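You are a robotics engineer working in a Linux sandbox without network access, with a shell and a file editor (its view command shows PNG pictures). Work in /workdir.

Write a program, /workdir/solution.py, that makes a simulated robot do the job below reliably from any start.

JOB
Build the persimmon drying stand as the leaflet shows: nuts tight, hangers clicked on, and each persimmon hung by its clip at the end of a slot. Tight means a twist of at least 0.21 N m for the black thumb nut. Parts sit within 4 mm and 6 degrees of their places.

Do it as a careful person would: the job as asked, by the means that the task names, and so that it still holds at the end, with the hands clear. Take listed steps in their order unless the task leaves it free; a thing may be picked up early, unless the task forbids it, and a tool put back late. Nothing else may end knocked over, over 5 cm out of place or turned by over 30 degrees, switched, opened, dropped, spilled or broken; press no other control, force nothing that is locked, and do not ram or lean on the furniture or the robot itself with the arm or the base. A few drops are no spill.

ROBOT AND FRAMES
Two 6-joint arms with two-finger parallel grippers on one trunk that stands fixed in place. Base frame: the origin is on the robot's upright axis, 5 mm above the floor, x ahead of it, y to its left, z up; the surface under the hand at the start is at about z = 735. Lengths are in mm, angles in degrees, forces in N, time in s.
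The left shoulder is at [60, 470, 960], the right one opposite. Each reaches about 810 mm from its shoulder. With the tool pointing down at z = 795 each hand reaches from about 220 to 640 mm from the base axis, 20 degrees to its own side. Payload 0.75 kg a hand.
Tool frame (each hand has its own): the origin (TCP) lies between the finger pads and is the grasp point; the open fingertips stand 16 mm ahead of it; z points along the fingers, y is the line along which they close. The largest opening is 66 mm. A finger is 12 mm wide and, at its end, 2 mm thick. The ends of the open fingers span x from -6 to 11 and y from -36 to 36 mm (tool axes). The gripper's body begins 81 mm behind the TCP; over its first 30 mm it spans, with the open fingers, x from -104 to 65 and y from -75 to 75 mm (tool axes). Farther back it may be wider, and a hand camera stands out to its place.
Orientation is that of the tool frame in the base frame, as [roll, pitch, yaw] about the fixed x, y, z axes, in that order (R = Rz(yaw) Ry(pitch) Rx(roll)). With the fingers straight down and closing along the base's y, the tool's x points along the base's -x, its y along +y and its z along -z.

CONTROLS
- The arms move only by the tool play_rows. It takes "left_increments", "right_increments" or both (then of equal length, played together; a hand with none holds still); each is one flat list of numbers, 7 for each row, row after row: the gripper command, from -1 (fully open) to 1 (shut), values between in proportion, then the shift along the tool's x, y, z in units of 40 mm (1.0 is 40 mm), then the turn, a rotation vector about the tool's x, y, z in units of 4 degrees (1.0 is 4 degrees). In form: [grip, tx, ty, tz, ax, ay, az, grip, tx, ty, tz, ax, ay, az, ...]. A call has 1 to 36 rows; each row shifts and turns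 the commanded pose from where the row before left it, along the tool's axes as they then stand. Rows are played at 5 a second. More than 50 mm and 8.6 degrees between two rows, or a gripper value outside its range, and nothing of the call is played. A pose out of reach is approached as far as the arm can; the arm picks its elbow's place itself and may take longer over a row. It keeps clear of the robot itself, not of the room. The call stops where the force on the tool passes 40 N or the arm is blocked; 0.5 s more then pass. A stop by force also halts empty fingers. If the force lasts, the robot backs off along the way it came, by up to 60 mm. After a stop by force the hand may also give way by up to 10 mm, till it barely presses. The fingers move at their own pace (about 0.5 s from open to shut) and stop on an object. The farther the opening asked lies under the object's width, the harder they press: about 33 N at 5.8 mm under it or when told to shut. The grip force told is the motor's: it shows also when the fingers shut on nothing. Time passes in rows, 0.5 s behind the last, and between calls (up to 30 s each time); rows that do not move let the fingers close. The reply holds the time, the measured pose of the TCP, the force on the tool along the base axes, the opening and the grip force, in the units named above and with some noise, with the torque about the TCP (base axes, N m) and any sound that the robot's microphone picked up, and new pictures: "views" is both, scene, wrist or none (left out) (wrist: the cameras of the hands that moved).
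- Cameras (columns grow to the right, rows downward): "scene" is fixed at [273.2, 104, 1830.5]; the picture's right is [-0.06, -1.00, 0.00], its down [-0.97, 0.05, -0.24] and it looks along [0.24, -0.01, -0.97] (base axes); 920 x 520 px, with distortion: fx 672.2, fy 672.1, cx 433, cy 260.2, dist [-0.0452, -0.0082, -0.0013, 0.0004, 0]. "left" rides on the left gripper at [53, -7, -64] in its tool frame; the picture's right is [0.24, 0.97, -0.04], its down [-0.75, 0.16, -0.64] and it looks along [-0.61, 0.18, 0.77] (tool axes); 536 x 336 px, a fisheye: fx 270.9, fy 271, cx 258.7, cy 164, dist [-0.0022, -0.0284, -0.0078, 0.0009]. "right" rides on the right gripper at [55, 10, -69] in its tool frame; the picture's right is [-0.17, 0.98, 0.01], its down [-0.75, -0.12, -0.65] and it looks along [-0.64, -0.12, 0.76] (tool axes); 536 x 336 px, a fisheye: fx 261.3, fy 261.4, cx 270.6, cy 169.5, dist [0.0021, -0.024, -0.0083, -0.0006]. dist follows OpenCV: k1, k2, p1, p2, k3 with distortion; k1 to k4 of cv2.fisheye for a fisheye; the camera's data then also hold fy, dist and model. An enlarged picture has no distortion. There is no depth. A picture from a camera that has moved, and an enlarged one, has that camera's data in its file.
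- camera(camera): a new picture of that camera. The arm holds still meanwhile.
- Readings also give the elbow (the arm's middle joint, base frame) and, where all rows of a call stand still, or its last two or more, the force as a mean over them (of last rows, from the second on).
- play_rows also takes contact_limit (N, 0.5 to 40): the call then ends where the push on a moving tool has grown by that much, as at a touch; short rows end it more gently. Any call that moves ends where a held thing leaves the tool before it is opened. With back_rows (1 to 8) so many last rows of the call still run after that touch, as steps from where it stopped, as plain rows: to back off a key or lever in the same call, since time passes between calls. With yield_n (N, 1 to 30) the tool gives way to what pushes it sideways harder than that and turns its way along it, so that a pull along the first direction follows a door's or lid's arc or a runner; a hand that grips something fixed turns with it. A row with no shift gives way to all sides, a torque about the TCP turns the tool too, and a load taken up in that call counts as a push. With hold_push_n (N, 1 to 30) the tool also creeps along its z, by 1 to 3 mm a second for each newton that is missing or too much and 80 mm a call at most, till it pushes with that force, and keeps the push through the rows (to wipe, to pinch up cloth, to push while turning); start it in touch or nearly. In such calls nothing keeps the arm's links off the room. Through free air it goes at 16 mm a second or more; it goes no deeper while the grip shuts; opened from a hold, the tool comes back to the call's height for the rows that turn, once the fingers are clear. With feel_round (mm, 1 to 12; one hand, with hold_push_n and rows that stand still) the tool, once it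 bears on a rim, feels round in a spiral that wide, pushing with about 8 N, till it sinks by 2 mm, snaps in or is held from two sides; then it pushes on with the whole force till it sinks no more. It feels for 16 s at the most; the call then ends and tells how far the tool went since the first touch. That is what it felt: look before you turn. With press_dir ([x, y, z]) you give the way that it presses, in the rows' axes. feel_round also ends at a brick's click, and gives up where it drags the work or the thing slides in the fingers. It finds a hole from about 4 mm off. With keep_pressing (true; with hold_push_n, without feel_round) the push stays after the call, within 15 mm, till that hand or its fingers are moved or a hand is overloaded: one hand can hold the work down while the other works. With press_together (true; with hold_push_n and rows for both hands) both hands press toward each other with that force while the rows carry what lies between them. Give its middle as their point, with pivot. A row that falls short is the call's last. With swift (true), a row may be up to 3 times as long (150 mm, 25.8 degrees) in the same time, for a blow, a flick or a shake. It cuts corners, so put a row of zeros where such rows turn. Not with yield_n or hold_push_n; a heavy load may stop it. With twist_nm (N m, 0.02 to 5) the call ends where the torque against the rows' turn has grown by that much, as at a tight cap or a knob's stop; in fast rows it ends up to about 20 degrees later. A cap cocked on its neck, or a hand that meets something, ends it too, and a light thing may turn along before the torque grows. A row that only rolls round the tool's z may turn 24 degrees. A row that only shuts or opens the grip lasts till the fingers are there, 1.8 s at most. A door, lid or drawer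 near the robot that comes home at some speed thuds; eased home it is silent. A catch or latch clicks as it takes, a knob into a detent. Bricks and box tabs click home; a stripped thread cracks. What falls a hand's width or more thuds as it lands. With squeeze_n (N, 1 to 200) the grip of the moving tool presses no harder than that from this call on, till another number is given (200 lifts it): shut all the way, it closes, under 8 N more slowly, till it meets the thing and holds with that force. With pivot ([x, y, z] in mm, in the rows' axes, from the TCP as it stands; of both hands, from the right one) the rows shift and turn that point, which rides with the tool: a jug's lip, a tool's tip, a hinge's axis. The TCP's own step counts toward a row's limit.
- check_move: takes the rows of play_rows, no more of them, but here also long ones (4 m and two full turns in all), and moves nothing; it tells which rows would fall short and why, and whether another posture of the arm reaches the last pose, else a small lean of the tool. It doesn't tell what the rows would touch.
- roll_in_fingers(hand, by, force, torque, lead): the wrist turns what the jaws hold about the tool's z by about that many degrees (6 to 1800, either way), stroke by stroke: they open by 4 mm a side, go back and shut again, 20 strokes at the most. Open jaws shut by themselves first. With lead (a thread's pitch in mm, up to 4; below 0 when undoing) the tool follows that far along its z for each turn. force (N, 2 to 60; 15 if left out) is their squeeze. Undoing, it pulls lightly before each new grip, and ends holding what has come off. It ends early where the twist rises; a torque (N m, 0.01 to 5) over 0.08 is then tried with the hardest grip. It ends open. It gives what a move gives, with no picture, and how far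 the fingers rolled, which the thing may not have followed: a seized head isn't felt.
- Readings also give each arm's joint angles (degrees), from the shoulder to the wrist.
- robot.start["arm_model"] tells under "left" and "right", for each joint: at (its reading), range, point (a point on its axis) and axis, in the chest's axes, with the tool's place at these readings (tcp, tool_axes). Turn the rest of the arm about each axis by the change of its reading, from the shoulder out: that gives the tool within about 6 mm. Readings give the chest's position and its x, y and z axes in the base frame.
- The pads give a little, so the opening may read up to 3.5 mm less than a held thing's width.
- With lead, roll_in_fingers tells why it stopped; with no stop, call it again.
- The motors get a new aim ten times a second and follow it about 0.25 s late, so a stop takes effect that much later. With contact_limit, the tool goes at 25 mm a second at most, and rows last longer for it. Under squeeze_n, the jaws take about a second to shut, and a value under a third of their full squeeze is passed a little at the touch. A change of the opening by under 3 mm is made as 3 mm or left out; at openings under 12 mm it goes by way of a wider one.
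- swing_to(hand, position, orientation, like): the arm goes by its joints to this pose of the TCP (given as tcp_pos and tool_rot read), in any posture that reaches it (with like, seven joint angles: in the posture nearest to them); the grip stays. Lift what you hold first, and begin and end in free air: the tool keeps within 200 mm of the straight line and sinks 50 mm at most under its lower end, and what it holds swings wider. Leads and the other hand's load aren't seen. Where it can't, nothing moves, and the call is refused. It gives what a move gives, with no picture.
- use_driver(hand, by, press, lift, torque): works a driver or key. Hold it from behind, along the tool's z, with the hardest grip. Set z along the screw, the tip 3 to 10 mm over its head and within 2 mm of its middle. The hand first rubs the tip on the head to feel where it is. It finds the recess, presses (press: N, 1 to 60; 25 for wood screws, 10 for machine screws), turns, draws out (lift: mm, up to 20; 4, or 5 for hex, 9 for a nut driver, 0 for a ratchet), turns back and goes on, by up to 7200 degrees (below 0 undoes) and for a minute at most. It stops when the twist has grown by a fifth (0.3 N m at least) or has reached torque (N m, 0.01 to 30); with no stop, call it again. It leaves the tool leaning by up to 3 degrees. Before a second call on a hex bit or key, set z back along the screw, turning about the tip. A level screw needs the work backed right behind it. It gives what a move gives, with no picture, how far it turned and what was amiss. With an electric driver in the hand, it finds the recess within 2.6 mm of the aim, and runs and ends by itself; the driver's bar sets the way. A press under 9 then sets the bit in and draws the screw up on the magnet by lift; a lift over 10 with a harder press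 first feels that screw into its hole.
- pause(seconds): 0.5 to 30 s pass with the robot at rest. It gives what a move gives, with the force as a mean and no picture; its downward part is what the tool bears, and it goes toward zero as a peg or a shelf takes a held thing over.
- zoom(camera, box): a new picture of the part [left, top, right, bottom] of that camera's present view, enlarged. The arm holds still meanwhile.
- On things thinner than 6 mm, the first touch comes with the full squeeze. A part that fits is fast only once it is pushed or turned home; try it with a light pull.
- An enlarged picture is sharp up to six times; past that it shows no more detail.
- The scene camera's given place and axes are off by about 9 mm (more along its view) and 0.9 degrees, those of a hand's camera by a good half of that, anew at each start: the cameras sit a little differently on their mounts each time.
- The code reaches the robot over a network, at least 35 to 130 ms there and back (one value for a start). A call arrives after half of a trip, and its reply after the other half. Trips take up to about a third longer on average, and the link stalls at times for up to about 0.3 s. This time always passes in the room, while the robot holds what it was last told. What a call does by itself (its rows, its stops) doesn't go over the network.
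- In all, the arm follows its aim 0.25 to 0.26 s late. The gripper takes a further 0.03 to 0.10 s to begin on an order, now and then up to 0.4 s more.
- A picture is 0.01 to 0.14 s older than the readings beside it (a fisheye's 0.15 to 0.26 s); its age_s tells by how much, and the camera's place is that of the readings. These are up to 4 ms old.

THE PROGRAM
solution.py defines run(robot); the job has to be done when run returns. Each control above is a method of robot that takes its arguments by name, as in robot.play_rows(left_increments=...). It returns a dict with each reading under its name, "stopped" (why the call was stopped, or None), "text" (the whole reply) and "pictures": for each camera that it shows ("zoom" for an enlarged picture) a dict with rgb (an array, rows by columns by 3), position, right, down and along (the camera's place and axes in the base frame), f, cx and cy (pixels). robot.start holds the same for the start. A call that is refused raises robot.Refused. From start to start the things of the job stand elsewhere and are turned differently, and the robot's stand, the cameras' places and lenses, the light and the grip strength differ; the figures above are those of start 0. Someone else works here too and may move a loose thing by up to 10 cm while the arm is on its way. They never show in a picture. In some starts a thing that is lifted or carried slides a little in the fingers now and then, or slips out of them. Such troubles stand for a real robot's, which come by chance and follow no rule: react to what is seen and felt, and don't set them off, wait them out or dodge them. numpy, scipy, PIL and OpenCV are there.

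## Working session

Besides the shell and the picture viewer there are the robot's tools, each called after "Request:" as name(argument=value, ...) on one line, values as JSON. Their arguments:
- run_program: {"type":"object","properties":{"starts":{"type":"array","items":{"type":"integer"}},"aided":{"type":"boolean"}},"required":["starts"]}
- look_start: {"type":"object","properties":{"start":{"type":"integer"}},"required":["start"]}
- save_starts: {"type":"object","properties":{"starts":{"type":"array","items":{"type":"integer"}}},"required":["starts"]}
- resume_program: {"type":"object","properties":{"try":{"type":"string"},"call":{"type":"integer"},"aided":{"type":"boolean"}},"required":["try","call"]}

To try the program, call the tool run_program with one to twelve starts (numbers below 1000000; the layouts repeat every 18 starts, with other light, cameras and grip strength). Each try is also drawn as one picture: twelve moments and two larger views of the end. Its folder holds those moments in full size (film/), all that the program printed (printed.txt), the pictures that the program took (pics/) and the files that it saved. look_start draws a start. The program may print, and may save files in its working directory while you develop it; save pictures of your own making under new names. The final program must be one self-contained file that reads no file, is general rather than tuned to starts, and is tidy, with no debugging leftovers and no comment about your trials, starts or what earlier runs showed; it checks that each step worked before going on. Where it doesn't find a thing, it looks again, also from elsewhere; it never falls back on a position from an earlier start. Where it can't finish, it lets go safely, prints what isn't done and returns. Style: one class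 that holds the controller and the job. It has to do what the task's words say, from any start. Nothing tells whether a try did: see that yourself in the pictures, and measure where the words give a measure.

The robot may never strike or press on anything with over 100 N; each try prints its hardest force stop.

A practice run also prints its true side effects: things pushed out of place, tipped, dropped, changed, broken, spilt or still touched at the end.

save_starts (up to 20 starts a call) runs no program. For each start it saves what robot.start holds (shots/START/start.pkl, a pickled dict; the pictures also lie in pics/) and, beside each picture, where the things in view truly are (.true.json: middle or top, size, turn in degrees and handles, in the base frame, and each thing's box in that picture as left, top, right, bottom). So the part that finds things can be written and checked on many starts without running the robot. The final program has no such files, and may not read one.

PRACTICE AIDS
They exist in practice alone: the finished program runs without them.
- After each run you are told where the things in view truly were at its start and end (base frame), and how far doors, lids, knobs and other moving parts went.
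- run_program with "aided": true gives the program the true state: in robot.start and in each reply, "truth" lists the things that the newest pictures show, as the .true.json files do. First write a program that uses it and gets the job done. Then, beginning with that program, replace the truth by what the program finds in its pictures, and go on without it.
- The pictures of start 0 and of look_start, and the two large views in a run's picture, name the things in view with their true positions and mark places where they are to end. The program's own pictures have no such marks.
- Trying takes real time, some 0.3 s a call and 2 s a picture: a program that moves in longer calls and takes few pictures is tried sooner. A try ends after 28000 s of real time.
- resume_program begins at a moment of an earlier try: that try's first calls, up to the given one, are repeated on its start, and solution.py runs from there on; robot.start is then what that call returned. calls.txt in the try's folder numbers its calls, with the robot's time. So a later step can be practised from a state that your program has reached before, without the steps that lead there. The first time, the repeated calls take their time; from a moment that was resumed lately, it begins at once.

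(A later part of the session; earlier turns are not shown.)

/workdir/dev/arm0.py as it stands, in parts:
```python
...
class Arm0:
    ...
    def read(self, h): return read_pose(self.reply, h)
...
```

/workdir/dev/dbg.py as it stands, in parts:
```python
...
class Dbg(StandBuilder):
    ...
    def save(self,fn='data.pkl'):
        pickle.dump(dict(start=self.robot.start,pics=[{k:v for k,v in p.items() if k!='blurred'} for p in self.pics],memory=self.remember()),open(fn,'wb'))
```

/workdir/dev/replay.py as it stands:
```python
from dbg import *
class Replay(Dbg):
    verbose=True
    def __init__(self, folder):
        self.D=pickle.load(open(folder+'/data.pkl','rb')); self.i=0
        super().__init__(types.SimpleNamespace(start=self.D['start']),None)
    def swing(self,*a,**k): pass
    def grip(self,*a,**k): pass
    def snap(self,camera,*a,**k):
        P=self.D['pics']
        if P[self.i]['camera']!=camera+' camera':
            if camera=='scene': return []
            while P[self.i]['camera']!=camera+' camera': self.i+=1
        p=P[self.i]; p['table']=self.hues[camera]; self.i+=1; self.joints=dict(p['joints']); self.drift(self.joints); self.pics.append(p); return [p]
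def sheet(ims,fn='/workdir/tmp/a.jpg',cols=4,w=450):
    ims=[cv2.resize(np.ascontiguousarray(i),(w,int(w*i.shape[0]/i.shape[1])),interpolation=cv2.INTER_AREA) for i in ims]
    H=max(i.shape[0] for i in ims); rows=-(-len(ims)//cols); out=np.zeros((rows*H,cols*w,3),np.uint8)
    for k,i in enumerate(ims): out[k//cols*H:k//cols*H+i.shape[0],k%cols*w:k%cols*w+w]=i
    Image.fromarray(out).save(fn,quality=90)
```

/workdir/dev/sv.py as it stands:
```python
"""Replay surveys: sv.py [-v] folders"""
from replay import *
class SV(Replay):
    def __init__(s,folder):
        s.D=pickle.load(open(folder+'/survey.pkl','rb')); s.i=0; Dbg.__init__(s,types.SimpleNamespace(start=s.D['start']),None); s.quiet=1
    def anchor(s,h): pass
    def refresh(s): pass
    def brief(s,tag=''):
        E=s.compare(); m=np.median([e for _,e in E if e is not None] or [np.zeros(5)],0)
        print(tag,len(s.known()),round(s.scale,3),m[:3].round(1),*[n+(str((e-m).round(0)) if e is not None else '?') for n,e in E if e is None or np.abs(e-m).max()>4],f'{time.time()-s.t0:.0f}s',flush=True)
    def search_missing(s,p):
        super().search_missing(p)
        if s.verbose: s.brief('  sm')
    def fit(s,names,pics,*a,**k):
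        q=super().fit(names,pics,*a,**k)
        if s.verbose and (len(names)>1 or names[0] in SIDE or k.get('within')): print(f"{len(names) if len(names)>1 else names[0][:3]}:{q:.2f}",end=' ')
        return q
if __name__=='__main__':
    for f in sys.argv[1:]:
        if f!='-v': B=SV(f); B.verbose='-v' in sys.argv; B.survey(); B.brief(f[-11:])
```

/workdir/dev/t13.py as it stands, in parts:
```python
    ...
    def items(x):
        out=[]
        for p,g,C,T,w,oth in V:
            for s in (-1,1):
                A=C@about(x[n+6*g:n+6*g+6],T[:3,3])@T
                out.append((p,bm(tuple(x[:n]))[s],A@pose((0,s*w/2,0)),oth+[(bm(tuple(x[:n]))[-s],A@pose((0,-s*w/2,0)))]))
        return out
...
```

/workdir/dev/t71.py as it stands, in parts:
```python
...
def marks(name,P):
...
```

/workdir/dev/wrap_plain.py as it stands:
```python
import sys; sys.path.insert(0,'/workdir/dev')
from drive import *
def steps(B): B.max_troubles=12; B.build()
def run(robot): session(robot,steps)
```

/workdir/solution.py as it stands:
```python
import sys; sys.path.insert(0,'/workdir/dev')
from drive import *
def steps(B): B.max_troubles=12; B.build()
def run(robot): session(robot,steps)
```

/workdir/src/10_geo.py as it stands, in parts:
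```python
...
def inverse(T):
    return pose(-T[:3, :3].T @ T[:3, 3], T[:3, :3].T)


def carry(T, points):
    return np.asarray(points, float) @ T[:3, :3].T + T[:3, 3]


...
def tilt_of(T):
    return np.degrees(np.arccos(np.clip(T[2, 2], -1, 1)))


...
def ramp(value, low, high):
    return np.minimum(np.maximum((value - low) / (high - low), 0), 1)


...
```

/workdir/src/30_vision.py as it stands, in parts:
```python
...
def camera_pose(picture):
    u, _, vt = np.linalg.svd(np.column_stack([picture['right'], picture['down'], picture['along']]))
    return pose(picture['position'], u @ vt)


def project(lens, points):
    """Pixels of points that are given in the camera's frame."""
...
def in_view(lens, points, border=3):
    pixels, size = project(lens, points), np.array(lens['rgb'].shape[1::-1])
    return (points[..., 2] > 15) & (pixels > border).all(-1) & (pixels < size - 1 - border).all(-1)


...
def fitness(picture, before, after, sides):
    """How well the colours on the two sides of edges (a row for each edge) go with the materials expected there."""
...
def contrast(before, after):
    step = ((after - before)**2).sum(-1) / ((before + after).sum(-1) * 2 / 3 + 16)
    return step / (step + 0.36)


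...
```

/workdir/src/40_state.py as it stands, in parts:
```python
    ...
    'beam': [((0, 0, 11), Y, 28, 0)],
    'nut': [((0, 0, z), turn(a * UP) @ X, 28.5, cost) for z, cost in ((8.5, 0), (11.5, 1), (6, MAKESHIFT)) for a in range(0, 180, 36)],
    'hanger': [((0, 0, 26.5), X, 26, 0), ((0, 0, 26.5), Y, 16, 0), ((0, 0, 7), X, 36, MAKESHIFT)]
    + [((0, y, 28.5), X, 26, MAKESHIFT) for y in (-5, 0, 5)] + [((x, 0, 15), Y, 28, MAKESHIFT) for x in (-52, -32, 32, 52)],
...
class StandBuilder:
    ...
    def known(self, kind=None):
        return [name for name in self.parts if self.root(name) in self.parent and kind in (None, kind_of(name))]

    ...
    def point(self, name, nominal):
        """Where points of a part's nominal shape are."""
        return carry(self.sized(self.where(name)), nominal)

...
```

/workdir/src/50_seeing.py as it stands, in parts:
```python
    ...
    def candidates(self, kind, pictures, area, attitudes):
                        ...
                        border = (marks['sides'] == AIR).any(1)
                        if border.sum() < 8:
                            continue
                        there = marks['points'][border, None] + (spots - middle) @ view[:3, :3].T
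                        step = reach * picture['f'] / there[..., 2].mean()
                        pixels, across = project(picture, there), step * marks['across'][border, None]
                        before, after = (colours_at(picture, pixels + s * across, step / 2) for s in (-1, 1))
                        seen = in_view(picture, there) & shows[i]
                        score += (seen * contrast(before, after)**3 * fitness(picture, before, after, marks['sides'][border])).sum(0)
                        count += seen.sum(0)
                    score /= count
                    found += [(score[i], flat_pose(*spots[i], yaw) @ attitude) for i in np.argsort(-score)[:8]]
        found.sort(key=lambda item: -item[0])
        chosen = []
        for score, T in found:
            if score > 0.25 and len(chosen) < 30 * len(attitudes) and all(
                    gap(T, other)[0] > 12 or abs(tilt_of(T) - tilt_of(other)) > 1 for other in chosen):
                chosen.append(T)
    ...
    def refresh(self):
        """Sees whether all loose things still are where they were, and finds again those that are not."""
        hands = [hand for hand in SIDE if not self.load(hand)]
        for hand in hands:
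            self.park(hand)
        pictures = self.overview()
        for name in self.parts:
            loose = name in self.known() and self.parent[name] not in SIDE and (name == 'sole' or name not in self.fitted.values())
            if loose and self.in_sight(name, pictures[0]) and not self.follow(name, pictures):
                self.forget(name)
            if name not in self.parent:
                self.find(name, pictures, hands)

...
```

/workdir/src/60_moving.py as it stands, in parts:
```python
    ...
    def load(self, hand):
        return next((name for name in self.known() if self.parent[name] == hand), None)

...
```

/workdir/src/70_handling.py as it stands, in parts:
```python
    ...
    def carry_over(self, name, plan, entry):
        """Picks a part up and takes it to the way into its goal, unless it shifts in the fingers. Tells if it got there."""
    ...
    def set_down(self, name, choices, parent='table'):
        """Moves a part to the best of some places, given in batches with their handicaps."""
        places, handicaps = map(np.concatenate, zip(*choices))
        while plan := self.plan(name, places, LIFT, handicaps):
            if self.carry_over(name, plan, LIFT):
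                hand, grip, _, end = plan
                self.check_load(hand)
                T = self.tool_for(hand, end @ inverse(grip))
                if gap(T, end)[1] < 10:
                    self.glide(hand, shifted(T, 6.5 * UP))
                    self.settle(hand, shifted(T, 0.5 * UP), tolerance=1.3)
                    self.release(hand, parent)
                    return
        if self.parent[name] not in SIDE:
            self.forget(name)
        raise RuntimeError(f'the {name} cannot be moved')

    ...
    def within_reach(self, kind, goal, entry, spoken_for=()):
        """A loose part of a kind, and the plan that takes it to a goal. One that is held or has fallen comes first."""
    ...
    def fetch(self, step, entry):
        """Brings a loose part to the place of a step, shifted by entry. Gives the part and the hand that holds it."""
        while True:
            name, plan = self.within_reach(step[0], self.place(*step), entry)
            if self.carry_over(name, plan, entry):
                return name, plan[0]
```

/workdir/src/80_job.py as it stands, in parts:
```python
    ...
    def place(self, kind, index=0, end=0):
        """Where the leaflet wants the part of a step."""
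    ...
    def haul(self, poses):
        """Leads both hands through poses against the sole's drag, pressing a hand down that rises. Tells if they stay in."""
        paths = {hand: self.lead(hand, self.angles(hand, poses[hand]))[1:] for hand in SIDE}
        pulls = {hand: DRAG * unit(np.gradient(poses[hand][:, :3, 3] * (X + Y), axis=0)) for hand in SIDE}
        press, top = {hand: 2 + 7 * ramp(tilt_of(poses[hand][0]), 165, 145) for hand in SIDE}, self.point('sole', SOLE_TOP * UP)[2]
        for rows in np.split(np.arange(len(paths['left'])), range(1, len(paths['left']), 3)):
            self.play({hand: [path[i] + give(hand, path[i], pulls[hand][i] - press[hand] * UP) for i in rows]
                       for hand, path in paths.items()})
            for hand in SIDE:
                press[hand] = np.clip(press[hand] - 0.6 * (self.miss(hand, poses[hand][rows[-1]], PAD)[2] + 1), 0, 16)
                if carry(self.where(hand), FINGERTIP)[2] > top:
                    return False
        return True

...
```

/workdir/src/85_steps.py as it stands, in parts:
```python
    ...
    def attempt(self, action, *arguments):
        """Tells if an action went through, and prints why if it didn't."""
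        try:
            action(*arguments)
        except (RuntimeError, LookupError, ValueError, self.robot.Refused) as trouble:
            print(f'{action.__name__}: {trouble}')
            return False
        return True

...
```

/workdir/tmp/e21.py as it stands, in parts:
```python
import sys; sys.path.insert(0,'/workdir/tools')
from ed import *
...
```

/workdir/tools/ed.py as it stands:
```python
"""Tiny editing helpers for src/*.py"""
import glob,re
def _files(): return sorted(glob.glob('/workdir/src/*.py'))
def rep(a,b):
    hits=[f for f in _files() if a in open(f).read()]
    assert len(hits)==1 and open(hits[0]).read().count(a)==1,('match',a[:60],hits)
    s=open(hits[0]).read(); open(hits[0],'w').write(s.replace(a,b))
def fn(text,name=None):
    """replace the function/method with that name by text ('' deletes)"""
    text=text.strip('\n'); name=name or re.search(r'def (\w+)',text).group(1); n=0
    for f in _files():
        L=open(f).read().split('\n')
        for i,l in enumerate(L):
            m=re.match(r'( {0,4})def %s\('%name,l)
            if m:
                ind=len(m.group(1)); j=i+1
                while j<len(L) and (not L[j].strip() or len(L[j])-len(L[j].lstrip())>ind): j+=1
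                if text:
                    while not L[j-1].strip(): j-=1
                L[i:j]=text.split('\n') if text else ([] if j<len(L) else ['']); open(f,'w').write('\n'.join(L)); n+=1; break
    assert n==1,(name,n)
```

```bash
cd /workdir; for r in 038 043 050; do echo $r $(cat runs/$r*/log.txt | grep -c SWING) $(ls -d runs/$r* | wc -l); done; grep -h -B1 "SWING.*\] 4$" runs/050*/log.txt | tools/lg | sed 's/^[^|]*|/|/' | cut -c1-90 | grep -v '^--' | paste - - | head -20; grep -h -B1 -A1 "SWING" runs/050_start247/log.txt | tools/lg | sed 's/^[^|]*|/|/' | cut -c1-70 | tr '\n' ' ' | sed 's/ -- /\n/g' | head -14
```

```text
038 0 7
043 0 4
050 130 8
|685 look post 2 d[0.2 -0.2 0.2]0.2 e[1.3 2.1 -0.5 -0.1 0.2] sole d[-0.1 0.0 -0.0]0.2 e[3.	|688 SWING right [-0.1 -0.5 0.6 0.6 -0.8 -0.7] 4
|987 CK trouble582 582	|992 SWING left [0.0 0.8 -0.1 0.1 0.0 -0.3] 4
|1702 look p 4 d[0.1 -0.3 0.0]0.1 e[0.2 5.1 -1.4 0.0 0.0]	|1705 SWING left [0.2 -0.3 1.1 0.0 -0.2 -0.3] 4
|1774 look p 5 d[0.6 0.4 -0.2]0.0 e[-1.0 4.9 1.1 0.0 0.4]	|1777 SWING left [0.1 -0.9 1.0 0.2 -0.9 -0.1] 4
|1779 settle 2 [1.5 -3.0 -7.4] [0.6 0.3 0.3] 0.29	|1784 SWING left [0.3 -0.5 1.0 0.2 -0.8 -0.1] 4
|1843 look p 2 d[0.5 0.1 0.1]0.2 e[0.4 5.3 -1.2 0.0 0.3]	|1846 SWING left [0.2 -0.9 1.8 -0.1 -1.1 0.4] 4
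|1851 settle 6 [2.8 -4.6 -4.5] [-0.2 0.2 0.6] 0.18	|1856 SWING left [0.0 -1.2 1.6 0.2 -1.2 0.2] 4
|258 settle 2 [2.4 -0.5 -0.1] [-0.1 0.1 0.6] 0.12	|263 SWING right [0.1 -0.5 0.9 0.0 -0.5 0.1] 4
|472 push 14 0.39 [0.2 -0.2 -0.4]	|476 SWING right [0.1 -0.4 0.6 0.2 -0.8 -0.2] 4
|997 settle 5 [-1.7 0.3 -5.4] [0.3 -0.1 0.5] 0.35	|1001 SWING right [-0.0 -0.7 0.8 0.4 -0.9 0.5] 4
|1042 look hanger 3 d[0.2 -0.1 -0.0]0.1 e[-3.2 0.9 -2.6 0.4 0.1]	|1044 SWING right [-0.1 0.1 1.0 0.2 -0.4 0.1] 4
|1046 settle 3 [3.1 1.0 -0.4] [-0.7 0.5 0.4] 0.27	|1051 SWING right [0.0 -0.3 0.9 0.1 -0.6 0.2] 4
|1065 look hanger 3 d[0.0 -0.1 -0.1]0.2 e[-3.4 0.8 -3.9 -0.0 -0.4] beam d[-0.0 -0.0 0.0]0.	|1067 SWING right [-0.0 0.9 -0.3 -0.3 -0.3 0.5] 4
|1080 push 9 -0.0 [-1.3 0.9 -0.0]	|1084 SWING right [0.0 0.1 -0.8 -0.4 0.5 0.5] 4
|1096 look hanger 2 d[0.9 -0.0 -0.0]0.0 e[-2.9 1.1 -2.7 -0.5 0.0]	|1099 SWING right [-0.2 -0.2 1.1 -0.8 -0.3 1.0] 4
|1119 look hanger 2 d[-0.1 0.0 -0.1]0.5 e[-4.0 1.4 -3.3 -0.1 -0.1] beam d[-0.0 -0.0 0.0]0.	|1122 SWING right [-0.1 1.8 -1.8 -0.5 1.1 0.2] 4
|1492 settle 2 [0.4 -1.3 -4.1] [-0.3 0.5 0.5] 0.53	|1497 SWING left [0.1 -0.2 1.0 -0.1 -0.5 0.1] 4
|1611 look p 5 d[1.1 0.4 0.1]0.3 e[-5.4 0.7 -0.6 0.0 0.6]	|1614 SWING left [0.0 -0.4 0.9 -0.1 -0.7 0.0] 4
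|1104 settle 8 [-0.4 -0.4 -5.5] [-1.9 0.5 -1.0] 0.46	|1108 SWING right [-0.0 0.3 -0.2 0.8 0.2 -1.0] 4
|249 settle 0 [-0.7 -0.2 -1.1] [-0.7 -0.2 -1.1] 0.39	|254 SWING right [0.1 1.0 -1.2 -0.1 0.5 0.2] 4
|50 SWING left [0.2 -0.2 -0.2 -0.8 0.1 0.8] 1 |117 refreshed
|311 look nut 1 d[0.3 -0.0 0.0]0.5 e[-1.2 3.1 -3.0 0.4 0.0] |314 SWING right [0.0 0.0 -0.1 -0.8 0.4 0.5] 4 |316 settle 2 [1.2 2.8 -4.4] [-0.2 -0.2 -0.2] 0.34 |320 look nut 1 d[0.0 -0.2 0.0]0.3 e[-0.7 2.8 -2.9 -0.4 0.4] |328 SWING right [0.0 0.3 -0.7 -0.0 0.8 -0.1] 49 |328 look nut 1 d[-0.0 -0.0 0.1]0.1 e[-2.7 4.2 -2.2 -0.2 0.3]
|414 look post 2 d[-0.1 0.4 -0.2]0.7 e[-1.2 3.9 -3.1 0.8 -0.4] |420 SWING right [0.1 -0.4 1.1 -0.1 -0.6 -0.1] 22 |425 look post 2 d[0.0 0.0 -0.0]0.1 e[-3.5 2.8 -2.1 0.5 0.1] sole d[0.
|757 GRASP nut 1 left lean 0 w 29.36 [471 50 745] |770 SWING left [-0.0 -0.6 1.8 -0.2 -1.1 -0.0] 37 |770 look nut 1 d[0.4 0.1 -0.1]0.5 e[-2.3 3.6 -3.0 0.1 0.3] |773 SWING left [-0.0 -0.4 1.5 -0.2 -1.4 0.3] 4 |778 settle 6 [1.0 0.3 -1.9] [0.3 0.2 0.0] 0.21
|1103 settle 1 [2.9 0.2 -3.7] [0.9 0.3 -0.3] 0.22 |1107 SWING right [0.0 0.1 -0.0 0.9 0.3 -1.0] 4 |1107 look hanger 1 d[-1.2 -0.2 -0.3]0.3 e[0.1 3.2 -3.4 0.6 0.3] |1121 look hanger 1 d[-0.2 0.0 0.1]0.7 e[-2.7 3.9 -3.1 0.9 0.6] beam d |1123 SWING right [-0.1 -0.3 1.0 0.1 -0.5 -0.4] 4 |1123 look hanger 1 d[0.1 0.0 0.2]0.5 e[-2.3 3.8 -3.5 0.8 -0.3] beam d
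|1166 look p 1 d[0.5 -1.1 0.6]0.6 e[-3.8 4.1 -2.9 0.0 0.2] |1174 SWING left [0.1 0.0 1.1 -0.0 -0.4 -0.2] 40 |1180 look p 1 d[-0.5 0.7 0.6]0.5 e[-2.0 4.1 -3.5 0.0 0.1] hanger 3 d[
|1350 look p 3 d[-0.0 -0.0 0.1]0.1 e[-3.7 4.7 -3.1 0.0 0.1] |1353 SWING left [0.1 -0.2 0.9 -0.2 -0.3 0.3] 4 |1354 settle 2 [4.1 -1.4 -1.2] [0.2 -0.8 -0.3] 0.31 |1360 SWING left [0.0 -0.2 0.8 0.2 -0.5 -0.5] 4 |1360 look p 3 d[0.3 0.0 0.6]0.3 e[-2.9 4.9 -2.9 0.0 -0.8]
|1494 look p 4 d[-0.2 0.1 0.1]0.3 e[-4.2 3.7 -2.9 0.0 0.2] |1497 SWING left [0.1 -0.2 0.8 0.1 -0.3 0.0] 4 |1500 settle 4 [2.9 -1.6 -3.2] [-0.8 0.2 -0.4] 0.39 
```

```bash
cd /workdir; python3 - <<'E'
import glob,re,numpy as np
np.set_printoptions(precision=1,suppress=True,linewidth=200)
for r in ('038','043','050'):
    S=''.join(open(f).read() for f in glob.glob(f'runs/{r}*/log.txt'))
    A=np.array([[float(n),*map(float,a.split()),*map(float,b.split())] for n,a,b in re.findall(r'settle (\d+) \[([^\]]*)\] \[([^\]]*)\]',S)])
    C=np.array([int(n) for n in re.findall(r'creep (\d+)',S)])
    print(r,len(A),'steps',A[:,0].mean().round(2),(A[:,0]==8).sum(),'first',np.percentile(np.linalg.norm(A[:,1:3],axis=1),[50,90,99]),'last',np.percentile(np.linalg.norm(A[:,4:],axis=1),[50,90,99,100]),'creep',np.percentile(C,[50,90,100]),(C>=30).sum())
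E
cat src/*.py > solution.py; python3 -c "import solution"; awk '{ if (length>130) print FILENAME": "FNR": "length }' src/*.py
```

```text
src/40_state.py: 31: 135
src/50_seeing.py: 151: 133
src/50_seeing.py: 273: 131
src/80_job.py: 80: 131
Traceback (most recent call last):
  File "<stdin>", line 5, in <module>
ValueError: setting an array element with a sequence. The requested array has an inhomogeneous shape after 1 dimensions. The detected shape was (298,) + inhomogeneous part.
```

```bash
cd /workdir; python3 - <<'E'
import glob,re,numpy as np
np.set_printoptions(precision=1,suppress=True,linewidth=200)
for r in ('038','043','050'):
    S=''.join(open(f).read() for f in glob.glob(f'runs/{r}*/log.txt'))
    A=np.array([[float(n),*map(float,a.split()[:3]),*map(float,b.split()[:3])] for n,a,b in re.findall(r'settle (\d+) \[([^\]]*)\] \[([^\]]*)\]',S)])
    C=np.array([int(n) for n in re.findall(r'creep (\d+)',S)])
    print(r,len(A),'steps',A[:,0].mean().round(2),(A[:,0]==8).sum(),'first',np.percentile(np.linalg.norm(A[:,1:3],axis=1),[50,90,99]),'last',np.percentile(np.linalg.norm(A[:,4:],axis=1),[50,90,99,100]),'creep',np.percentile(C,[50,90,100]),(C>=30).sum())
E
ls start0/pics pics | head -20; ls tmp | grep -i -E "leaf" 
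```

```text
038 298 steps 2.7 16 first [1.7 3.9 5.7] last [0.7 1.  1.9 3.9] creep [ 7.  9. 25.] 0
043 197 steps 2.73 12 first [1.6 3.7 6.1] last [0.8 1.  1.5 2.3] creep [ 7.  10.7 16. ] 0
050 326 steps 2.78 17 first [1.7 3.6 5.6] last [0.7 1.  2.3 6. ] creep [ 7.  9. 16.] 0
pics:

start0/pics:
000_left.json
000_left.png
000_right.json
000_right.png
000_scene.json
000_scene.png
```

```bash
cd /workdir; python3 -c "
from PIL import Image
im=Image.open('runs/050_start223/film.png'); print(im.size); w,h=im.size
im.crop((0,int(h*.58),w,h)).convert('RGB').save('tmp/a.jpg',quality=92)"
```

```text
(1280, 1000)
```

View /workdir/tmp/a.jpg

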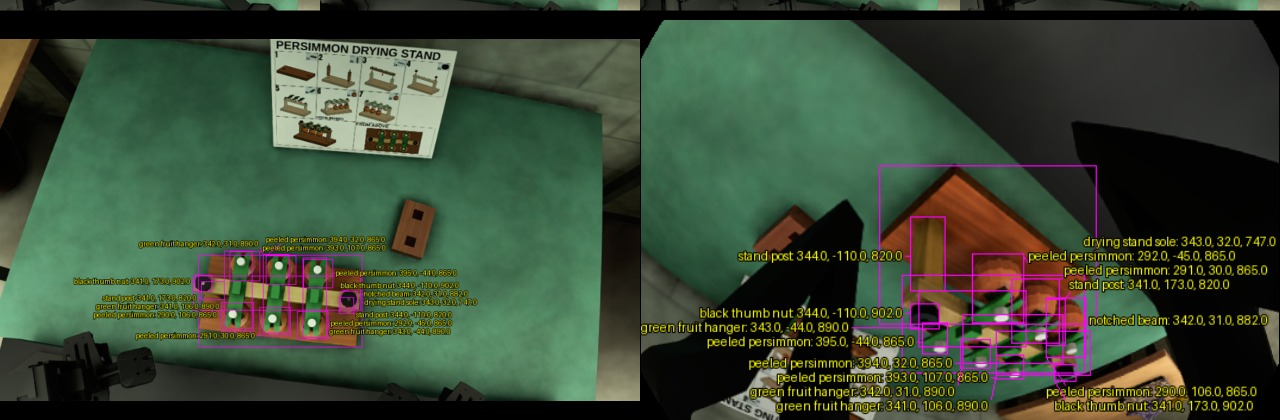

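```bash
cd /workdir/dev; cat > t75.py <<'E'
from dbg import *
from replay import sheet
ims=[]; N=[]
for d in sorted(glob.glob('/workdir/shots/*')):
    S=pickle.load(open(d+'/start.pkl','rb'))
    for c,p in S['pictures'].items():
        pts=carry(inverse(camera_pose(p)), list(product(range(230, 681, 15), range(-520, 521, 15), [TABLE_HEIGHT]))); N.append(in_view(p,pts).sum())
    if int(d.split('/')[-1])<200: continue
    p=S['pictures']['scene']; im=p['rgb']; V=inverse(camera_pose(p))
    ys,ts=np.meshgrid(np.linspace(330,-330,660),np.linspace(330,-20,350))
    P=np.stack([715+ts*np.sin(.6),ys,738+ts*np.cos(.6)],-1); r=cv2.remap(im,project(p,carry(V,P)).astype(np.float32),None,cv2.INTER_CUBIC)
    a=project(p,carry(V,P[[50,50,300],[150,500,150]])); area=abs(np.linalg.det(a[1:]-a[0])); ims.append((area*in_view(p,carry(V,P[::20,::20])).mean()**3,d[-3:],r))
print(min(N))
ims=sorted(ims,key=lambda x:-x[0])[:20]; print([k for _,k,_ in ims]); sheet([r[:,60:600] for *_,r in ims],cols=5,w=320)
E
python3 t75.py
```

```text
508
['249', '224', '248', '200', '214', '258', '254', '235', '218', '234', '256', '245', '241', '216', '231', '238', '201', '206', '205', '209']
```

View /workdir/tmp/a.jpg

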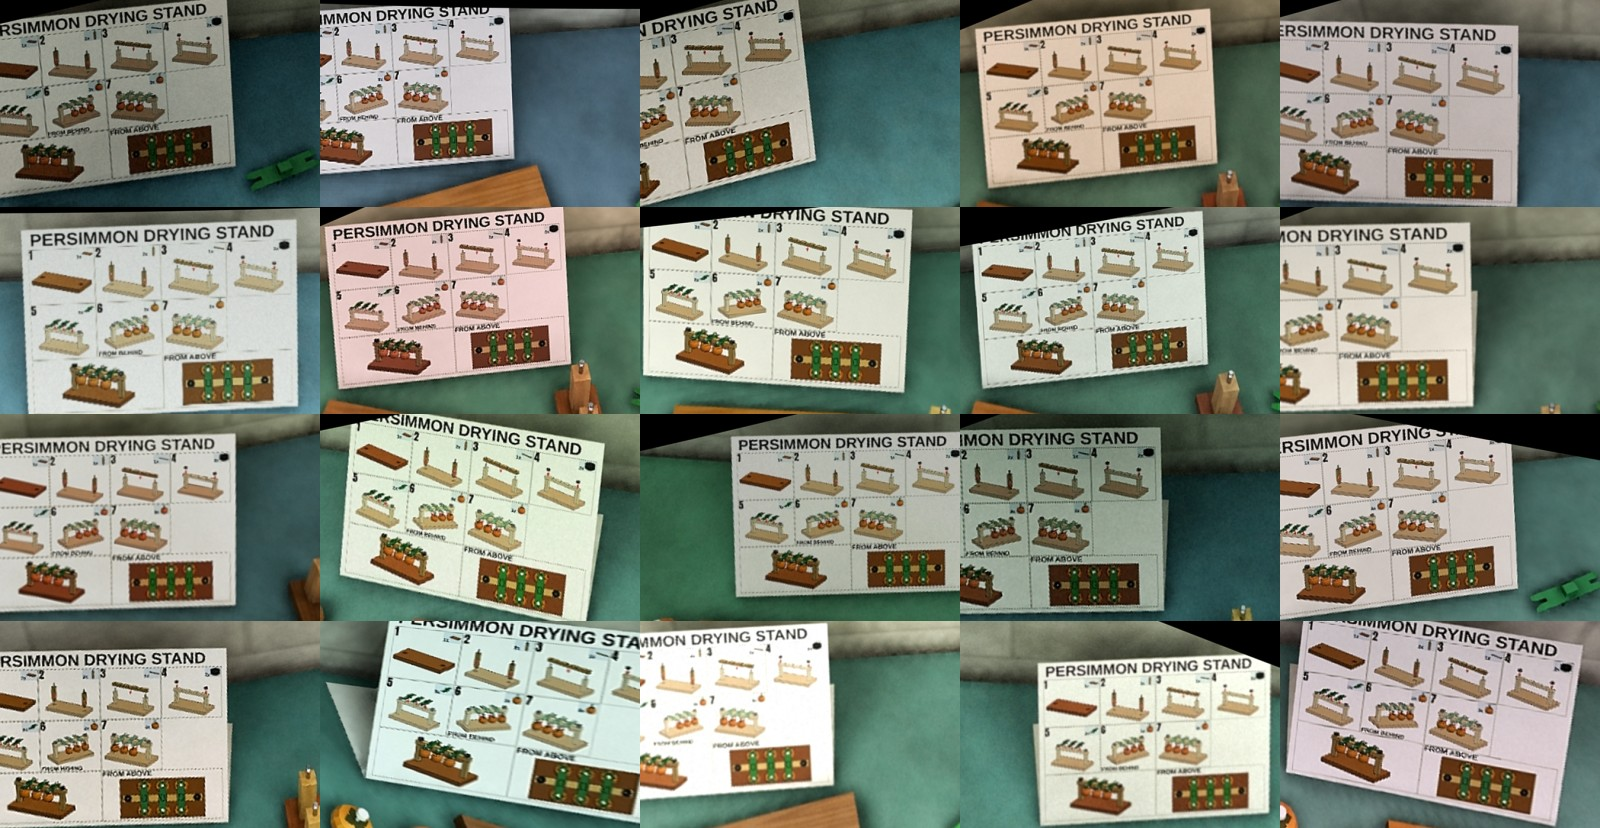

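```bash
cd /workdir; cat > tmp/e22.py <<'E'
import sys; sys.path.insert(0,'/workdir/tools')
from ed import *
rep('''        while plan := self.plan(name, places, LIFT, handicaps):
            if self.carry_over''','''        for _ in range(PATIENCE):
            plan = self.plan(name, places, LIFT, handicaps)
            if not plan:
                break
            if self.carry_over''')
rep('''        while True:
            name, plan = self.within_reach(step[0], self.place(*step), entry)
            if self.carry_over(name, plan, entry):
                return name, plan[0]
''','''        for _ in range(PATIENCE):
            name, plan = self.within_reach(step[0], self.place(*step), entry)
            if self.carry_over(name, plan, entry):
                return name, plan[0]
        raise RuntimeError(f'the {name} keeps shifting in the fingers')
''')
rep("(RuntimeError, LookupError, ValueError, self.robot.Refused)","(RuntimeError, LookupError, ValueError, cv2.error, self.robot.Refused)")
rep('''28.5, cost) for z, cost in ((8.5, 0), (11.5, 1), (6, MAKESHIFT)) for a in range(0, 180, 36)],''','''28.5, cost)
            for z, cost in ((8.5, 0), (11.5, 1), (6, MAKESHIFT)) for a in range(0, 180, 36)],''')
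rep('''                        score += (seen * contrast(before, after)**3 * fitness(picture, before, after, marks['sides'][border])).sum(0)
''','''                        fitting = fitness(picture, before, after, marks['sides'][border])
                        score += (seen * contrast(before, after)**3 * fitting).sum(0)
''')
rep('''            loose = name in self.known() and self.parent[name] not in SIDE and (name == 'sole' or name not in self.fitted.values())
''','''            lying = name in self.known() and self.parent[name] not in SIDE
            loose = lying and (name == 'sole' or name not in self.fitted.values())
''')
rep('''        press, top = {hand: 2 + 7 * ramp(tilt_of(poses[hand][0]), 165, 145) for hand in SIDE}, self.point('sole', SOLE_TOP * UP)[2]
''','''        press = {hand: 2 + 7 * ramp(tilt_of(poses[hand][0]), 165, 145) for hand in SIDE}
        top = self.point('sole', SOLE_TOP * UP)[2]
''')
E
python3 tmp/e22.py; cp dev/wrap_plain.py solution.py; cd dev; python3 -c "import drive"; (python3 sv.py ../runs/050_start2{40,23,09} > /tmp/k1 2>&1 & python3 sv.py ../runs/050_start2{50,46} ../runs/045_start40 > /tmp/k2 2>&1; wait); cat /tmp/k1 /tmp/k2 | cut -c1-200
```

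```text
50_start240 16 0.94 [ 2.  -0.4 -0.6] 46s
50_start223 16 1.046 [ 1.1 -6.4  0.5] 54s
50_start209 16 1.081 [ 4.7  5.5 -0.7] persimmon 2[-4.  1.  0. -0. -0.] persimmon 3[-4.  1.  0. -0.  0.] 39s
50_start250 16 1.039 [ 2.7  0.7 -3. ] 55s
50_start246 16 0.948 [-0.8 -2.4  0.3] 45s
045_start40 16 0.95 [-7.  -6.3 -1.9] 45s
```

Request:
run_program(starts=[234,253,254,219,256,242,243,32], aided=true)

```text
start 234: the program ran to its end; ended at 1780 s after 1171 calls; force stops 0; side effects: none; picture: runs/051_start234/film.png
truly, at the start (base frame, mm): drying stand sole middle [538.0, 56.0, 749.0], turned -84.0 degrees; notched beam middle [398.0, 50.0, 747.0], turned -79.0 degrees; stand post middle [573.0, -191.0, 823.0], turned 97.0 degrees; stand post middle [639.0, -182.0, 823.0], turned -85.0 degrees; peeled persimmon middle [310.0, 170.0, 775.0], turned -62.0 degrees; peeled persimmon middle [465.0, 280.0, 775.0], turned -94.0 degrees; peeled persimmon middle [555.0, 303.0, 775.0], turned -99.0 degrees; peeled persimmon middle [331.0, 339.0, 775.0], turned -117.0 degrees; peeled persimmon middle [441.0, 408.0, 775.0], turned -70.0 degrees; peeled persimmon middle [609.0, 424.0, 775.0], turned -100.0 degrees; black thumb nut middle [454.0, -174.0, 744.0], turned -118.0 degrees; black thumb nut middle [499.0, -218.0, 744.0], turned -41.0 degrees; green fruit hanger middle [366.0, -255.0, 753.0], turned 0.0 degrees; green fruit hanger middle [557.0, -324.0, 753.0], turned 21.0 degrees; green fruit hanger middle [666.0, -331.0, 753.0], turned -20.0 degrees
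truly, at the end (base frame, mm): drying stand sole middle [342.0, -1.0, 749.0], turned -90.0 degrees; notched beam middle [343.0, -2.0, 885.0], turned -90.0 degrees; stand post middle [342.0, -144.0, 823.0], turned -91.0 degrees; stand post middle [343.0, 141.0, 823.0], turned -1.0 degrees; peeled persimmon middle [394.0, -79.0, 868.0], turned -150.0 degrees; peeled persimmon middle [291.0, -2.0, 868.0], turned -3.0 degrees; peeled persimmon middle [394.0, -2.0, 868.0], turned -171.0 degrees; peeled persimmon middle [395.0, 74.0, 868.0], turned 149.0 degrees; peeled persimmon middle [290.0, -76.0, 868.0], turned -80.0 degrees; peeled persimmon middle [291.0, 74.0, 868.0], turned -174.0 degrees; black thumb nut middle [343.0, 141.0, 905.0], turned -69.0 degrees; black thumb nut middle [342.0, -144.0, 905.0], turned -159.0 degrees; green fruit hanger middle [342.0, -77.0, 893.0], turned -90.0 degrees; green fruit hanger middle [343.0, -2.0, 893.0], turned 90.0 degrees; green fruit hanger middle [343.0, 74.0, 893.0], turned 90.0 degrees

start 253: the program ran to its end; ended at 1665 s after 1112 calls; force stops 0; side effects: none; picture: runs/051_start253/film.png
truly, at the start (base frame, mm): drying stand sole middle [597.0, 47.0, 752.0], turned -93.0 degrees; notched beam middle [392.0, 54.0, 750.0], turned -84.0 degrees; stand post middle [560.0, -195.0, 825.0], turned 85.0 degrees; stand post middle [626.0, -200.0, 825.0], turned 171.0 degrees; peeled persimmon middle [371.0, 282.0, 778.0], turned -107.0 degrees; peeled persimmon middle [532.0, 279.0, 778.0], turned -73.0 degrees; peeled persimmon middle [606.0, 302.0, 778.0], turned -103.0 degrees; peeled persimmon middle [408.0, 408.0, 778.0], turned -122.0 degrees; peeled persimmon middle [495.0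, 400.0, 778.0], turned -104.0 degrees; peeled persimmon middle [659.0, 390.0, 778.0], turned -113.0 degrees; black thumb nut middle [343.0, -75.0, 747.0], turned -73.0 degrees; black thumb nut middle [326.0, -169.0, 747.0], turned -64.0 degrees; green fruit hanger middle [378.0, -294.0, 756.0], turned 5.0 degrees; green fruit hanger middle [493.0, -296.0, 756.0], turned 6.0 degrees; green fruit hanger middle [698.0, -363.0, 756.0], turned 16.0 degrees; post block middle [593.0, -197.0, 752.0], turned -95.0 degrees
truly, at the end (base frame, mm): drying stand sole middle [350.0, -2.0, 752.0], turned -91.0 degrees; notched beam middle [350.0, -2.0, 885.0], turned -91.0 degrees; stand post middle [346.0, -141.0, 825.0], turned 88.0 degrees; stand post middle [353.0, 138.0, 825.0], turned -92.0 degrees; peeled persimmon middle [398.0, -77.0, 869.0], turned -138.0 degrees; peeled persimmon middle [400.0, -3.0, 869.0], turned -140.0 degrees; peeled persimmon middle [402.0, 71.0, 869.0], turned -129.0 degrees; peeled persimmon middle [297.0, -75.0, 869.0], turned -121.0 degrees; peeled persimmon middle [299.0, 0.0, 869.0], turned -107.0 degrees; peeled persimmon middle [301.0, 74.0, 869.0], turned -133.0 degrees; black thumb nut middle [353.0, 138.0, 905.0], turned 104.0 degrees; black thumb nut middle [346.0, -141.0, 905.0], turned -155.0 degrees; green fruit hanger middle [348.0, -76.0, 893.0], turned -91.0 degrees; green fruit hanger middle [350.0, -2.0, 893.0], turned 88.0 degrees; green fruit hanger middle [352.0, 73.0, 893.0], turned 88.0 degrees

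start 254: the program ran to its end; ended at 2620 s after 1052 calls; force stops 0; side effects: none; picture: runs/051_start254/film.png
truly, at the start (base frame, mm): drying stand sole middle [594.0, 92.0, 746.0], turned -101.0 degrees; notched beam middle [395.0, 34.0, 744.0], turned -84.0 degrees; stand post middle [625.0, -180.0, 815.0], turned 98.0 degrees; stand post middle [687.0, -170.0, 815.0], turned 98.0 degrees; peeled persimmon middle [412.0, 307.0, 770.0], turned -105.0 degrees; peeled persimmon middle [486.0, 338.0, 770.0], turned -83.0 degrees; peeled persimmon middle [636.0, 320.0, 770.0], turned -98.0 degrees; peeled persimmon middle [274.0, 381.0, 770.0], turned -64.0 degrees; peeled persimmon middle [433.0, 407.0, 770.0], turned -104.0 degrees; peeled persimmon middle [492.0, 446.0, 770.0], turned -89.0 degrees; black thumb nut middle [524.0, -205.0, 741.0], turned -96.0 degrees; black thumb nut middle [543.0, -132.0, 741.0], turned -92.0 degrees; green fruit hanger middle [480.0, -374.0, 749.0], turned 9.0 degrees; green fruit hanger middle [572.0, -333.0, 749.0], turned 11.0 degrees; green fruit hanger middle [678.0, -328.0, 749.0], turned -23.0 degrees; post block middle [656.0, -175.0, 746.0], turned -82.0 degrees
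truly, at the end (base frame, mm): 
Not done: beam
Not done: nut -1
Not done: twist -1
Not done: nut 1
Not done: twist 1
Not done: hanger -1
Not done: hanger 0
Not done: hanger 1
Not done: persimmon -1 1
Not done: persimmon 0 1
Not done: persimmon 1 1
Not done: persimmon -1 -1
Not done: persimmon 0 -1
Not done: persimmon 1 -1
Not done: inspection

start 219: the program ran to its end; ended at 1752 s after 1176 calls; force stops 0; side effects: none; picture: runs/051_start219/film.png
truly, at the start (base frame, mm): drying stand sole middle [596.0, -65.0, 754.0], turned -108.0 degrees; notched beam middle [375.0, -30.0, 752.0], turned -121.0 degrees; stand post middle [494.0, -320.0, 822.0], turned 75.0 degrees; stand post middle [553.0, -336.0, 822.0], turned 161.0 degrees; peeled persimmon middle [373.0, 181.0, 778.0], turned -103.0 degrees; peeled persimmon middle [482.0, 175.0, 778.0], turned -71.0 degrees; peeled persimmon middle [671.0, 149.0, 778.0], turned -94.0 degrees; peeled persimmon middle [496.0, 302.0, 778.0], turned -142.0 degrees; peeled persimmon middle [576.0, 272.0, 778.0], turned -69.0 degrees; peeled persimmon middle [702.0, 250.0, 778.0], turned -95.0 degrees; black thumb nut middle [426.0, -266.0, 749.0], turned -99.0 degrees; black thumb nut middle [299.0, -298.0, 749.0], turned -129.0 degrees; green fruit hanger middle [370.0, -451.0, 757.0], turned 24.0 degrees; green fruit hanger middle [455.0, -444.0, 757.0], turned 6.0 degrees; green fruit hanger middle [572.0, -494.0, 757.0], turned 37.0 degrees; post block middle [524.0, -328.0, 754.0], turned -105.0 degrees
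truly, at the end (base frame, mm): drying stand sole middle [346.0, 10.0, 754.0], turned -91.0 degrees; notched beam middle [346.0, 10.0, 878.0], turned -91.0 degrees; stand post middle [343.0, -120.0, 822.0], turned 88.0 degrees; stand post middle [349.0, 140.0, 822.0], turned 178.0 degrees; peeled persimmon middle [392.0, -60.0, 863.0], turned -64.0 degrees; peeled persimmon middle [301.0, 80.0, 863.0], turned -63.0 degrees; peeled persimmon middle [298.0, -58.0, 863.0], turned -93.0 degrees; peeled persimmon middle [393.0, 9.0, 863.0], turned 161.0 degrees; peeled persimmon middle [395.0, 78.0, 863.0], turned -118.0 degrees; peeled persimmon middle [299.0, 10.0, 863.0], turned -96.0 degrees; black thumb nut middle [343.0, -120.0, 896.0], turned -13.0 degrees; black thumb nut middle [349.0, 140.0, 896.0], turned 170.0 degrees; green fruit hanger middle [345.0, -59.0, 885.0], turned -91.0 degrees; green fruit hanger middle [346.0, 10.0, 885.0], turned -91.0 degrees; green fruit hanger middle [348.0, 79.0, 885.0], turned 89.0 degrees

start 256: the program ran to its end; ended at 1626 s after 1116 calls; force stops 0; side effects: none; picture: runs/051_start256/film.png
truly, at the start (base frame, mm): drying stand sole middle [576.0, -50.0, 753.0], turned -81.0 degrees; notched beam middle [427.0, -115.0, 751.0], turned -70.0 degrees; stand post middle [672.0, -271.0, 820.0], turned 100.0 degrees; stand post middle [733.0, -262.0, 820.0], turned 98.0 degrees; peeled persimmon middle [369.0, 188.0, 776.0], turned -97.0 degrees; peeled persimmon middle [463.0, 172.0, 776.0], turned -81.0 degrees; peeled persimmon middle [552.0, 176.0, 776.0], turned -72.0 degrees; peeled persimmon middle [309.0, 257.0, 776.0], turned -53.0 degrees; peeled persimmon middle [385.0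, 267.0, 776.0], turned -84.0 degrees; peeled persimmon middle [575.0, 325.0, 776.0], turned -68.0 degrees; black thumb nut middle [535.0, -265.0, 748.0], turned -57.0 degrees; black thumb nut middle [434.0, -339.0, 748.0], turned -52.0 degrees; green fruit hanger middle [571.0, -445.0, 756.0], turned 21.0 degrees; green fruit hanger middle [649.0, -402.0, 756.0], turned 11.0 degrees; green fruit hanger middle [759.0, -414.0, 756.0], turned 53.0 degrees
truly, at the end (base frame, mm): drying stand sole middle [348.0, -5.0, 753.0], turned -89.0 degrees; notched beam middle [348.0, -4.0, 875.0], turned -89.0 degrees; stand post middle [351.0, -133.0, 820.0], turned 91.0 degrees; stand post middle [345.0, 124.0, 820.0], turned -180.0 degrees; peeled persimmon middle [302.0, -5.0, 860.0], turned -124.0 degrees; peeled persimmon middle [300.0, 63.0, 860.0], turned -112.0 degrees; peeled persimmon middle [396.0, -71.0, 860.0], turned -127.0 degrees; peeled persimmon middle [393.0, 66.0, 860.0], turned -130.0 degrees; peeled persimmon middle [395.0, -3.0, 860.0], turned -43.0 degrees; peeled persimmon middle [303.0, -73.0, 860.0], turned -84.0 degrees; black thumb nut middle [345.0, 124.0, 894.0], turned 118.0 degrees; black thumb nut middle [351.0, -133.0, 894.0], turned 71.0 degrees; green fruit hanger middle [350.0, -72.0, 883.0], turned 91.0 degrees; green fruit hanger middle [348.0, -4.0, 883.0], turned 91.0 degrees; green fruit hanger middle [346.0, 65.0, 883.0], turned 91.0 degrees

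start 242: the program ran to its end; ended at 1548 s after 1038 calls; force stops 0; side effects: none; picture: runs/051_start242/film.png
truly, at the start (base frame, mm): drying stand sole middle [613.0, 59.0, 757.0], turned -77.0 degrees; notched beam middle [465.0, 51.0, 755.0], turned -86.0 degrees; stand post middle [525.0, -193.0, 829.0], turned 90.0 degrees; stand post middle [591.0, -193.0, 829.0], turned 90.0 degrees; peeled persimmon middle [367.0, 201.0, 782.0], turned -89.0 degrees; peeled persimmon middle [469.0, 284.0, 782.0], turned -96.0 degrees; peeled persimmon middle [554.0, 311.0, 782.0], turned -102.0 degrees; peeled persimmon middle [409.0, 387.0, 782.0], turned -95.0 degrees; peeled persimmon middle [510.0, 372.0, 782.0], turned -70.0 degrees; peeled persimmon middle [653.0, 403.0, 782.0], turned -83.0 degrees; black thumb nut middle [406.0, -109.0, 752.0], turned -85.0 degrees; black thumb nut middle [376.0, -206.0, 752.0], turned -74.0 degrees; green fruit hanger middle [481.0, -364.0, 760.0], turned -36.0 degrees; green fruit hanger middle [583.0, -323.0, 760.0], turned -8.0 degrees; green fruit hanger middle [705.0, -310.0, 760.0], turned 36.0 degrees; post block middle [558.0, -193.0, 757.0], turned -90.0 degrees
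truly, at the end (base frame, mm): drying stand sole middle [347.0, -4.0, 757.0], turned -88.0 degrees; notched beam middle [347.0, -5.0, 889.0], turned -88.0 degrees; stand post middle [351.0, -142.0, 829.0], turned 92.0 degrees; stand post middle [343.0, 134.0, 829.0], turned -179.0 degrees; peeled persimmon middle [397.0, -3.0, 873.0], turned -99.0 degrees; peeled persimmon middle [400.0, -77.0, 873.0], turned 174.0 degrees; peeled persimmon middle [395.0, 71.0, 873.0], turned -158.0 degrees; peeled persimmon middle [299.0, -80.0, 873.0], turned -93.0 degrees; peeled persimmon middle [297.0, -6.0, 873.0], turned -81.0 degrees; peeled persimmon middle [295.0, 67.0, 873.0], turned -110.0 degrees; black thumb nut middle [343.0, 134.0, 908.0], turned 24.0 degrees; black thumb nut middle [351.0, -142.0, 908.0], turned -109.0 degrees; green fruit hanger middle [349.0, -78.0, 897.0], turned -88.0 degrees; green fruit hanger middle [347.0, -5.0, 897.0], turned 92.0 degrees; green fruit hanger middle [345.0, 69.0, 897.0], turned 92.0 degrees

start 243: the program ran to its end; ended at 1806 s after 1135 calls; force stops 0; side effects: none; picture: runs/051_start243/film.png
truly, at the start (base frame, mm): drying stand sole middle [596.0, 45.0, 753.0], turned -86.0 degrees; notched beam middle [450.0, 68.0, 751.0], turned -90.0 degrees; stand post middle [560.0, -197.0, 829.0], turned 77.0 degrees; stand post middle [627.0, -213.0, 829.0], turned 72.0 degrees; peeled persimmon middle [381.0, 161.0, 780.0], turned -55.0 degrees; peeled persimmon middle [482.0, 291.0, 780.0], turned -71.0 degrees; peeled persimmon middle [586.0, 300.0, 780.0], turned -79.0 degrees; peeled persimmon middle [348.0, 257.0, 780.0], turned -110.0 degrees; peeled persimmon middle [493.0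, 415.0, 780.0], turned -47.0 degrees; peeled persimmon middle [619.0, 371.0, 780.0], turned -72.0 degrees; black thumb nut middle [376.0, -201.0, 748.0], turned -91.0 degrees; black thumb nut middle [451.0, -270.0, 748.0], turned -68.0 degrees; green fruit hanger middle [514.0, -338.0, 757.0], turned -7.0 degrees; green fruit hanger middle [573.0, -347.0, 757.0], turned -2.0 degrees; green fruit hanger middle [727.0, -312.0, 757.0], turned -10.0 degrees
truly, at the end (base frame, mm): drying stand sole middle [351.0, 28.0, 753.0], turned -90.0 degrees; notched beam middle [351.0, 27.0, 891.0], turned -90.0 degrees; stand post middle [350.0, -117.0, 829.0], turned 89.0 degrees; stand post middle [353.0, 172.0, 829.0], turned 88.0 degrees; peeled persimmon middle [298.0, -50.0, 874.0], turned 30.0 degrees; peeled persimmon middle [403.0, -51.0, 874.0], turned -158.0 degrees; peeled persimmon middle [404.0, 104.0, 874.0], turned -96.0 degrees; peeled persimmon middle [404.0, 27.0, 874.0], turned -72.0 degrees; peeled persimmon middle [298.0, 27.0, 874.0], turned 29.0 degrees; peeled persimmon middle [299.0, 105.0, 874.0], turned -144.0 degrees; black thumb nut middle [350.0, -117.0, 912.0], turned -28.0 degrees; black thumb nut middle [353.0, 172.0, 912.0], turned 150.0 degrees; green fruit hanger middle [350.0, -50.0, 900.0], turned 90.0 degrees; green fruit hanger middle [351.0, 27.0, 900.0], turned 90.0 degrees; green fruit hanger middle [352.0, 104.0, 900.0], turned 89.0 degrees

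start 32: the program ran to its end; ended at 2173 s after 1339 calls; force stops 1, the hardest at 40 N; side effects: none; picture: runs/051_start32/film.png
truly, at the start (base frame, mm): drying stand sole middle [529.0, 162.0, 757.0], turned -80.0 degrees; notched beam middle [401.0, 111.0, 755.0], turned -76.0 degrees; stand post middle [546.0, -66.0, 830.0], turned 101.0 degrees; stand post middle [611.0, -53.0, 830.0], turned 101.0 degrees; peeled persimmon middle [336.0, 349.0, 783.0], turned -76.0 degrees; peeled persimmon middle [421.0, 371.0, 783.0], turned -81.0 degrees; peeled persimmon middle [559.0, 394.0, 783.0], turned -83.0 degrees; peeled persimmon middle [250.0, 386.0, 783.0], turned -77.0 degrees; peeled persimmon middle [391.0, 460.0, 783.0], turned -85.0 degrees; peeled persimmon middle [637.0, 482.0, 783.0], turned -84.0 degrees; black thumb nut middle [455.0, -111.0, 752.0], turned -28.0 degrees; black thumb nut middle [352.0, -115.0, 752.0], turned -59.0 degrees; green fruit hanger middle [452.0, -284.0, 760.0], turned -26.0 degrees; green fruit hanger middle [572.0, -228.0, 760.0], turned 20.0 degrees; green fruit hanger middle [643.0, -247.0, 760.0], turned 29.0 degrees; post block middle [579.0, -59.0, 757.0], turned -79.0 degrees
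truly, at the end (base frame, mm): drying stand sole middle [349.0, 22.0, 757.0], turned -90.0 degrees; notched beam middle [349.0, 21.0, 890.0], turned -90.0 degrees; stand post middle [349.0, -118.0, 830.0], turned 89.0 degrees; stand post middle [349.0, 161.0, 830.0], turned 179.0 degrees; peeled persimmon middle [400.0, 21.0, 874.0], turned 153.0 degrees; peeled persimmon middle [299.0, 20.0, 874.0], turned 177.0 degrees; peeled persimmon middle [400.0, 95.0, 874.0], turned -151.0 degrees; peeled persimmon middle [400.0, -54.0, 874.0], turned 147.0 degrees; peeled persimmon middle [299.0, -54.0, 874.0], turned 147.0 degrees; peeled persimmon middle [299.0, 96.0, 874.0], turned -114.0 degrees; black thumb nut middle [349.0, 161.0, 910.0], turned 65.0 degrees; black thumb nut middle [349.0, -118.0, 910.0], turned -129.0 degrees; green fruit hanger middle [349.0, -54.0, 898.0], turned -90.0 degrees; green fruit hanger middle [349.0, 21.0, 898.0], turned 90.0 degrees; green fruit hanger middle [349.0, 95.0, 898.0], turned 90.0 degrees
```

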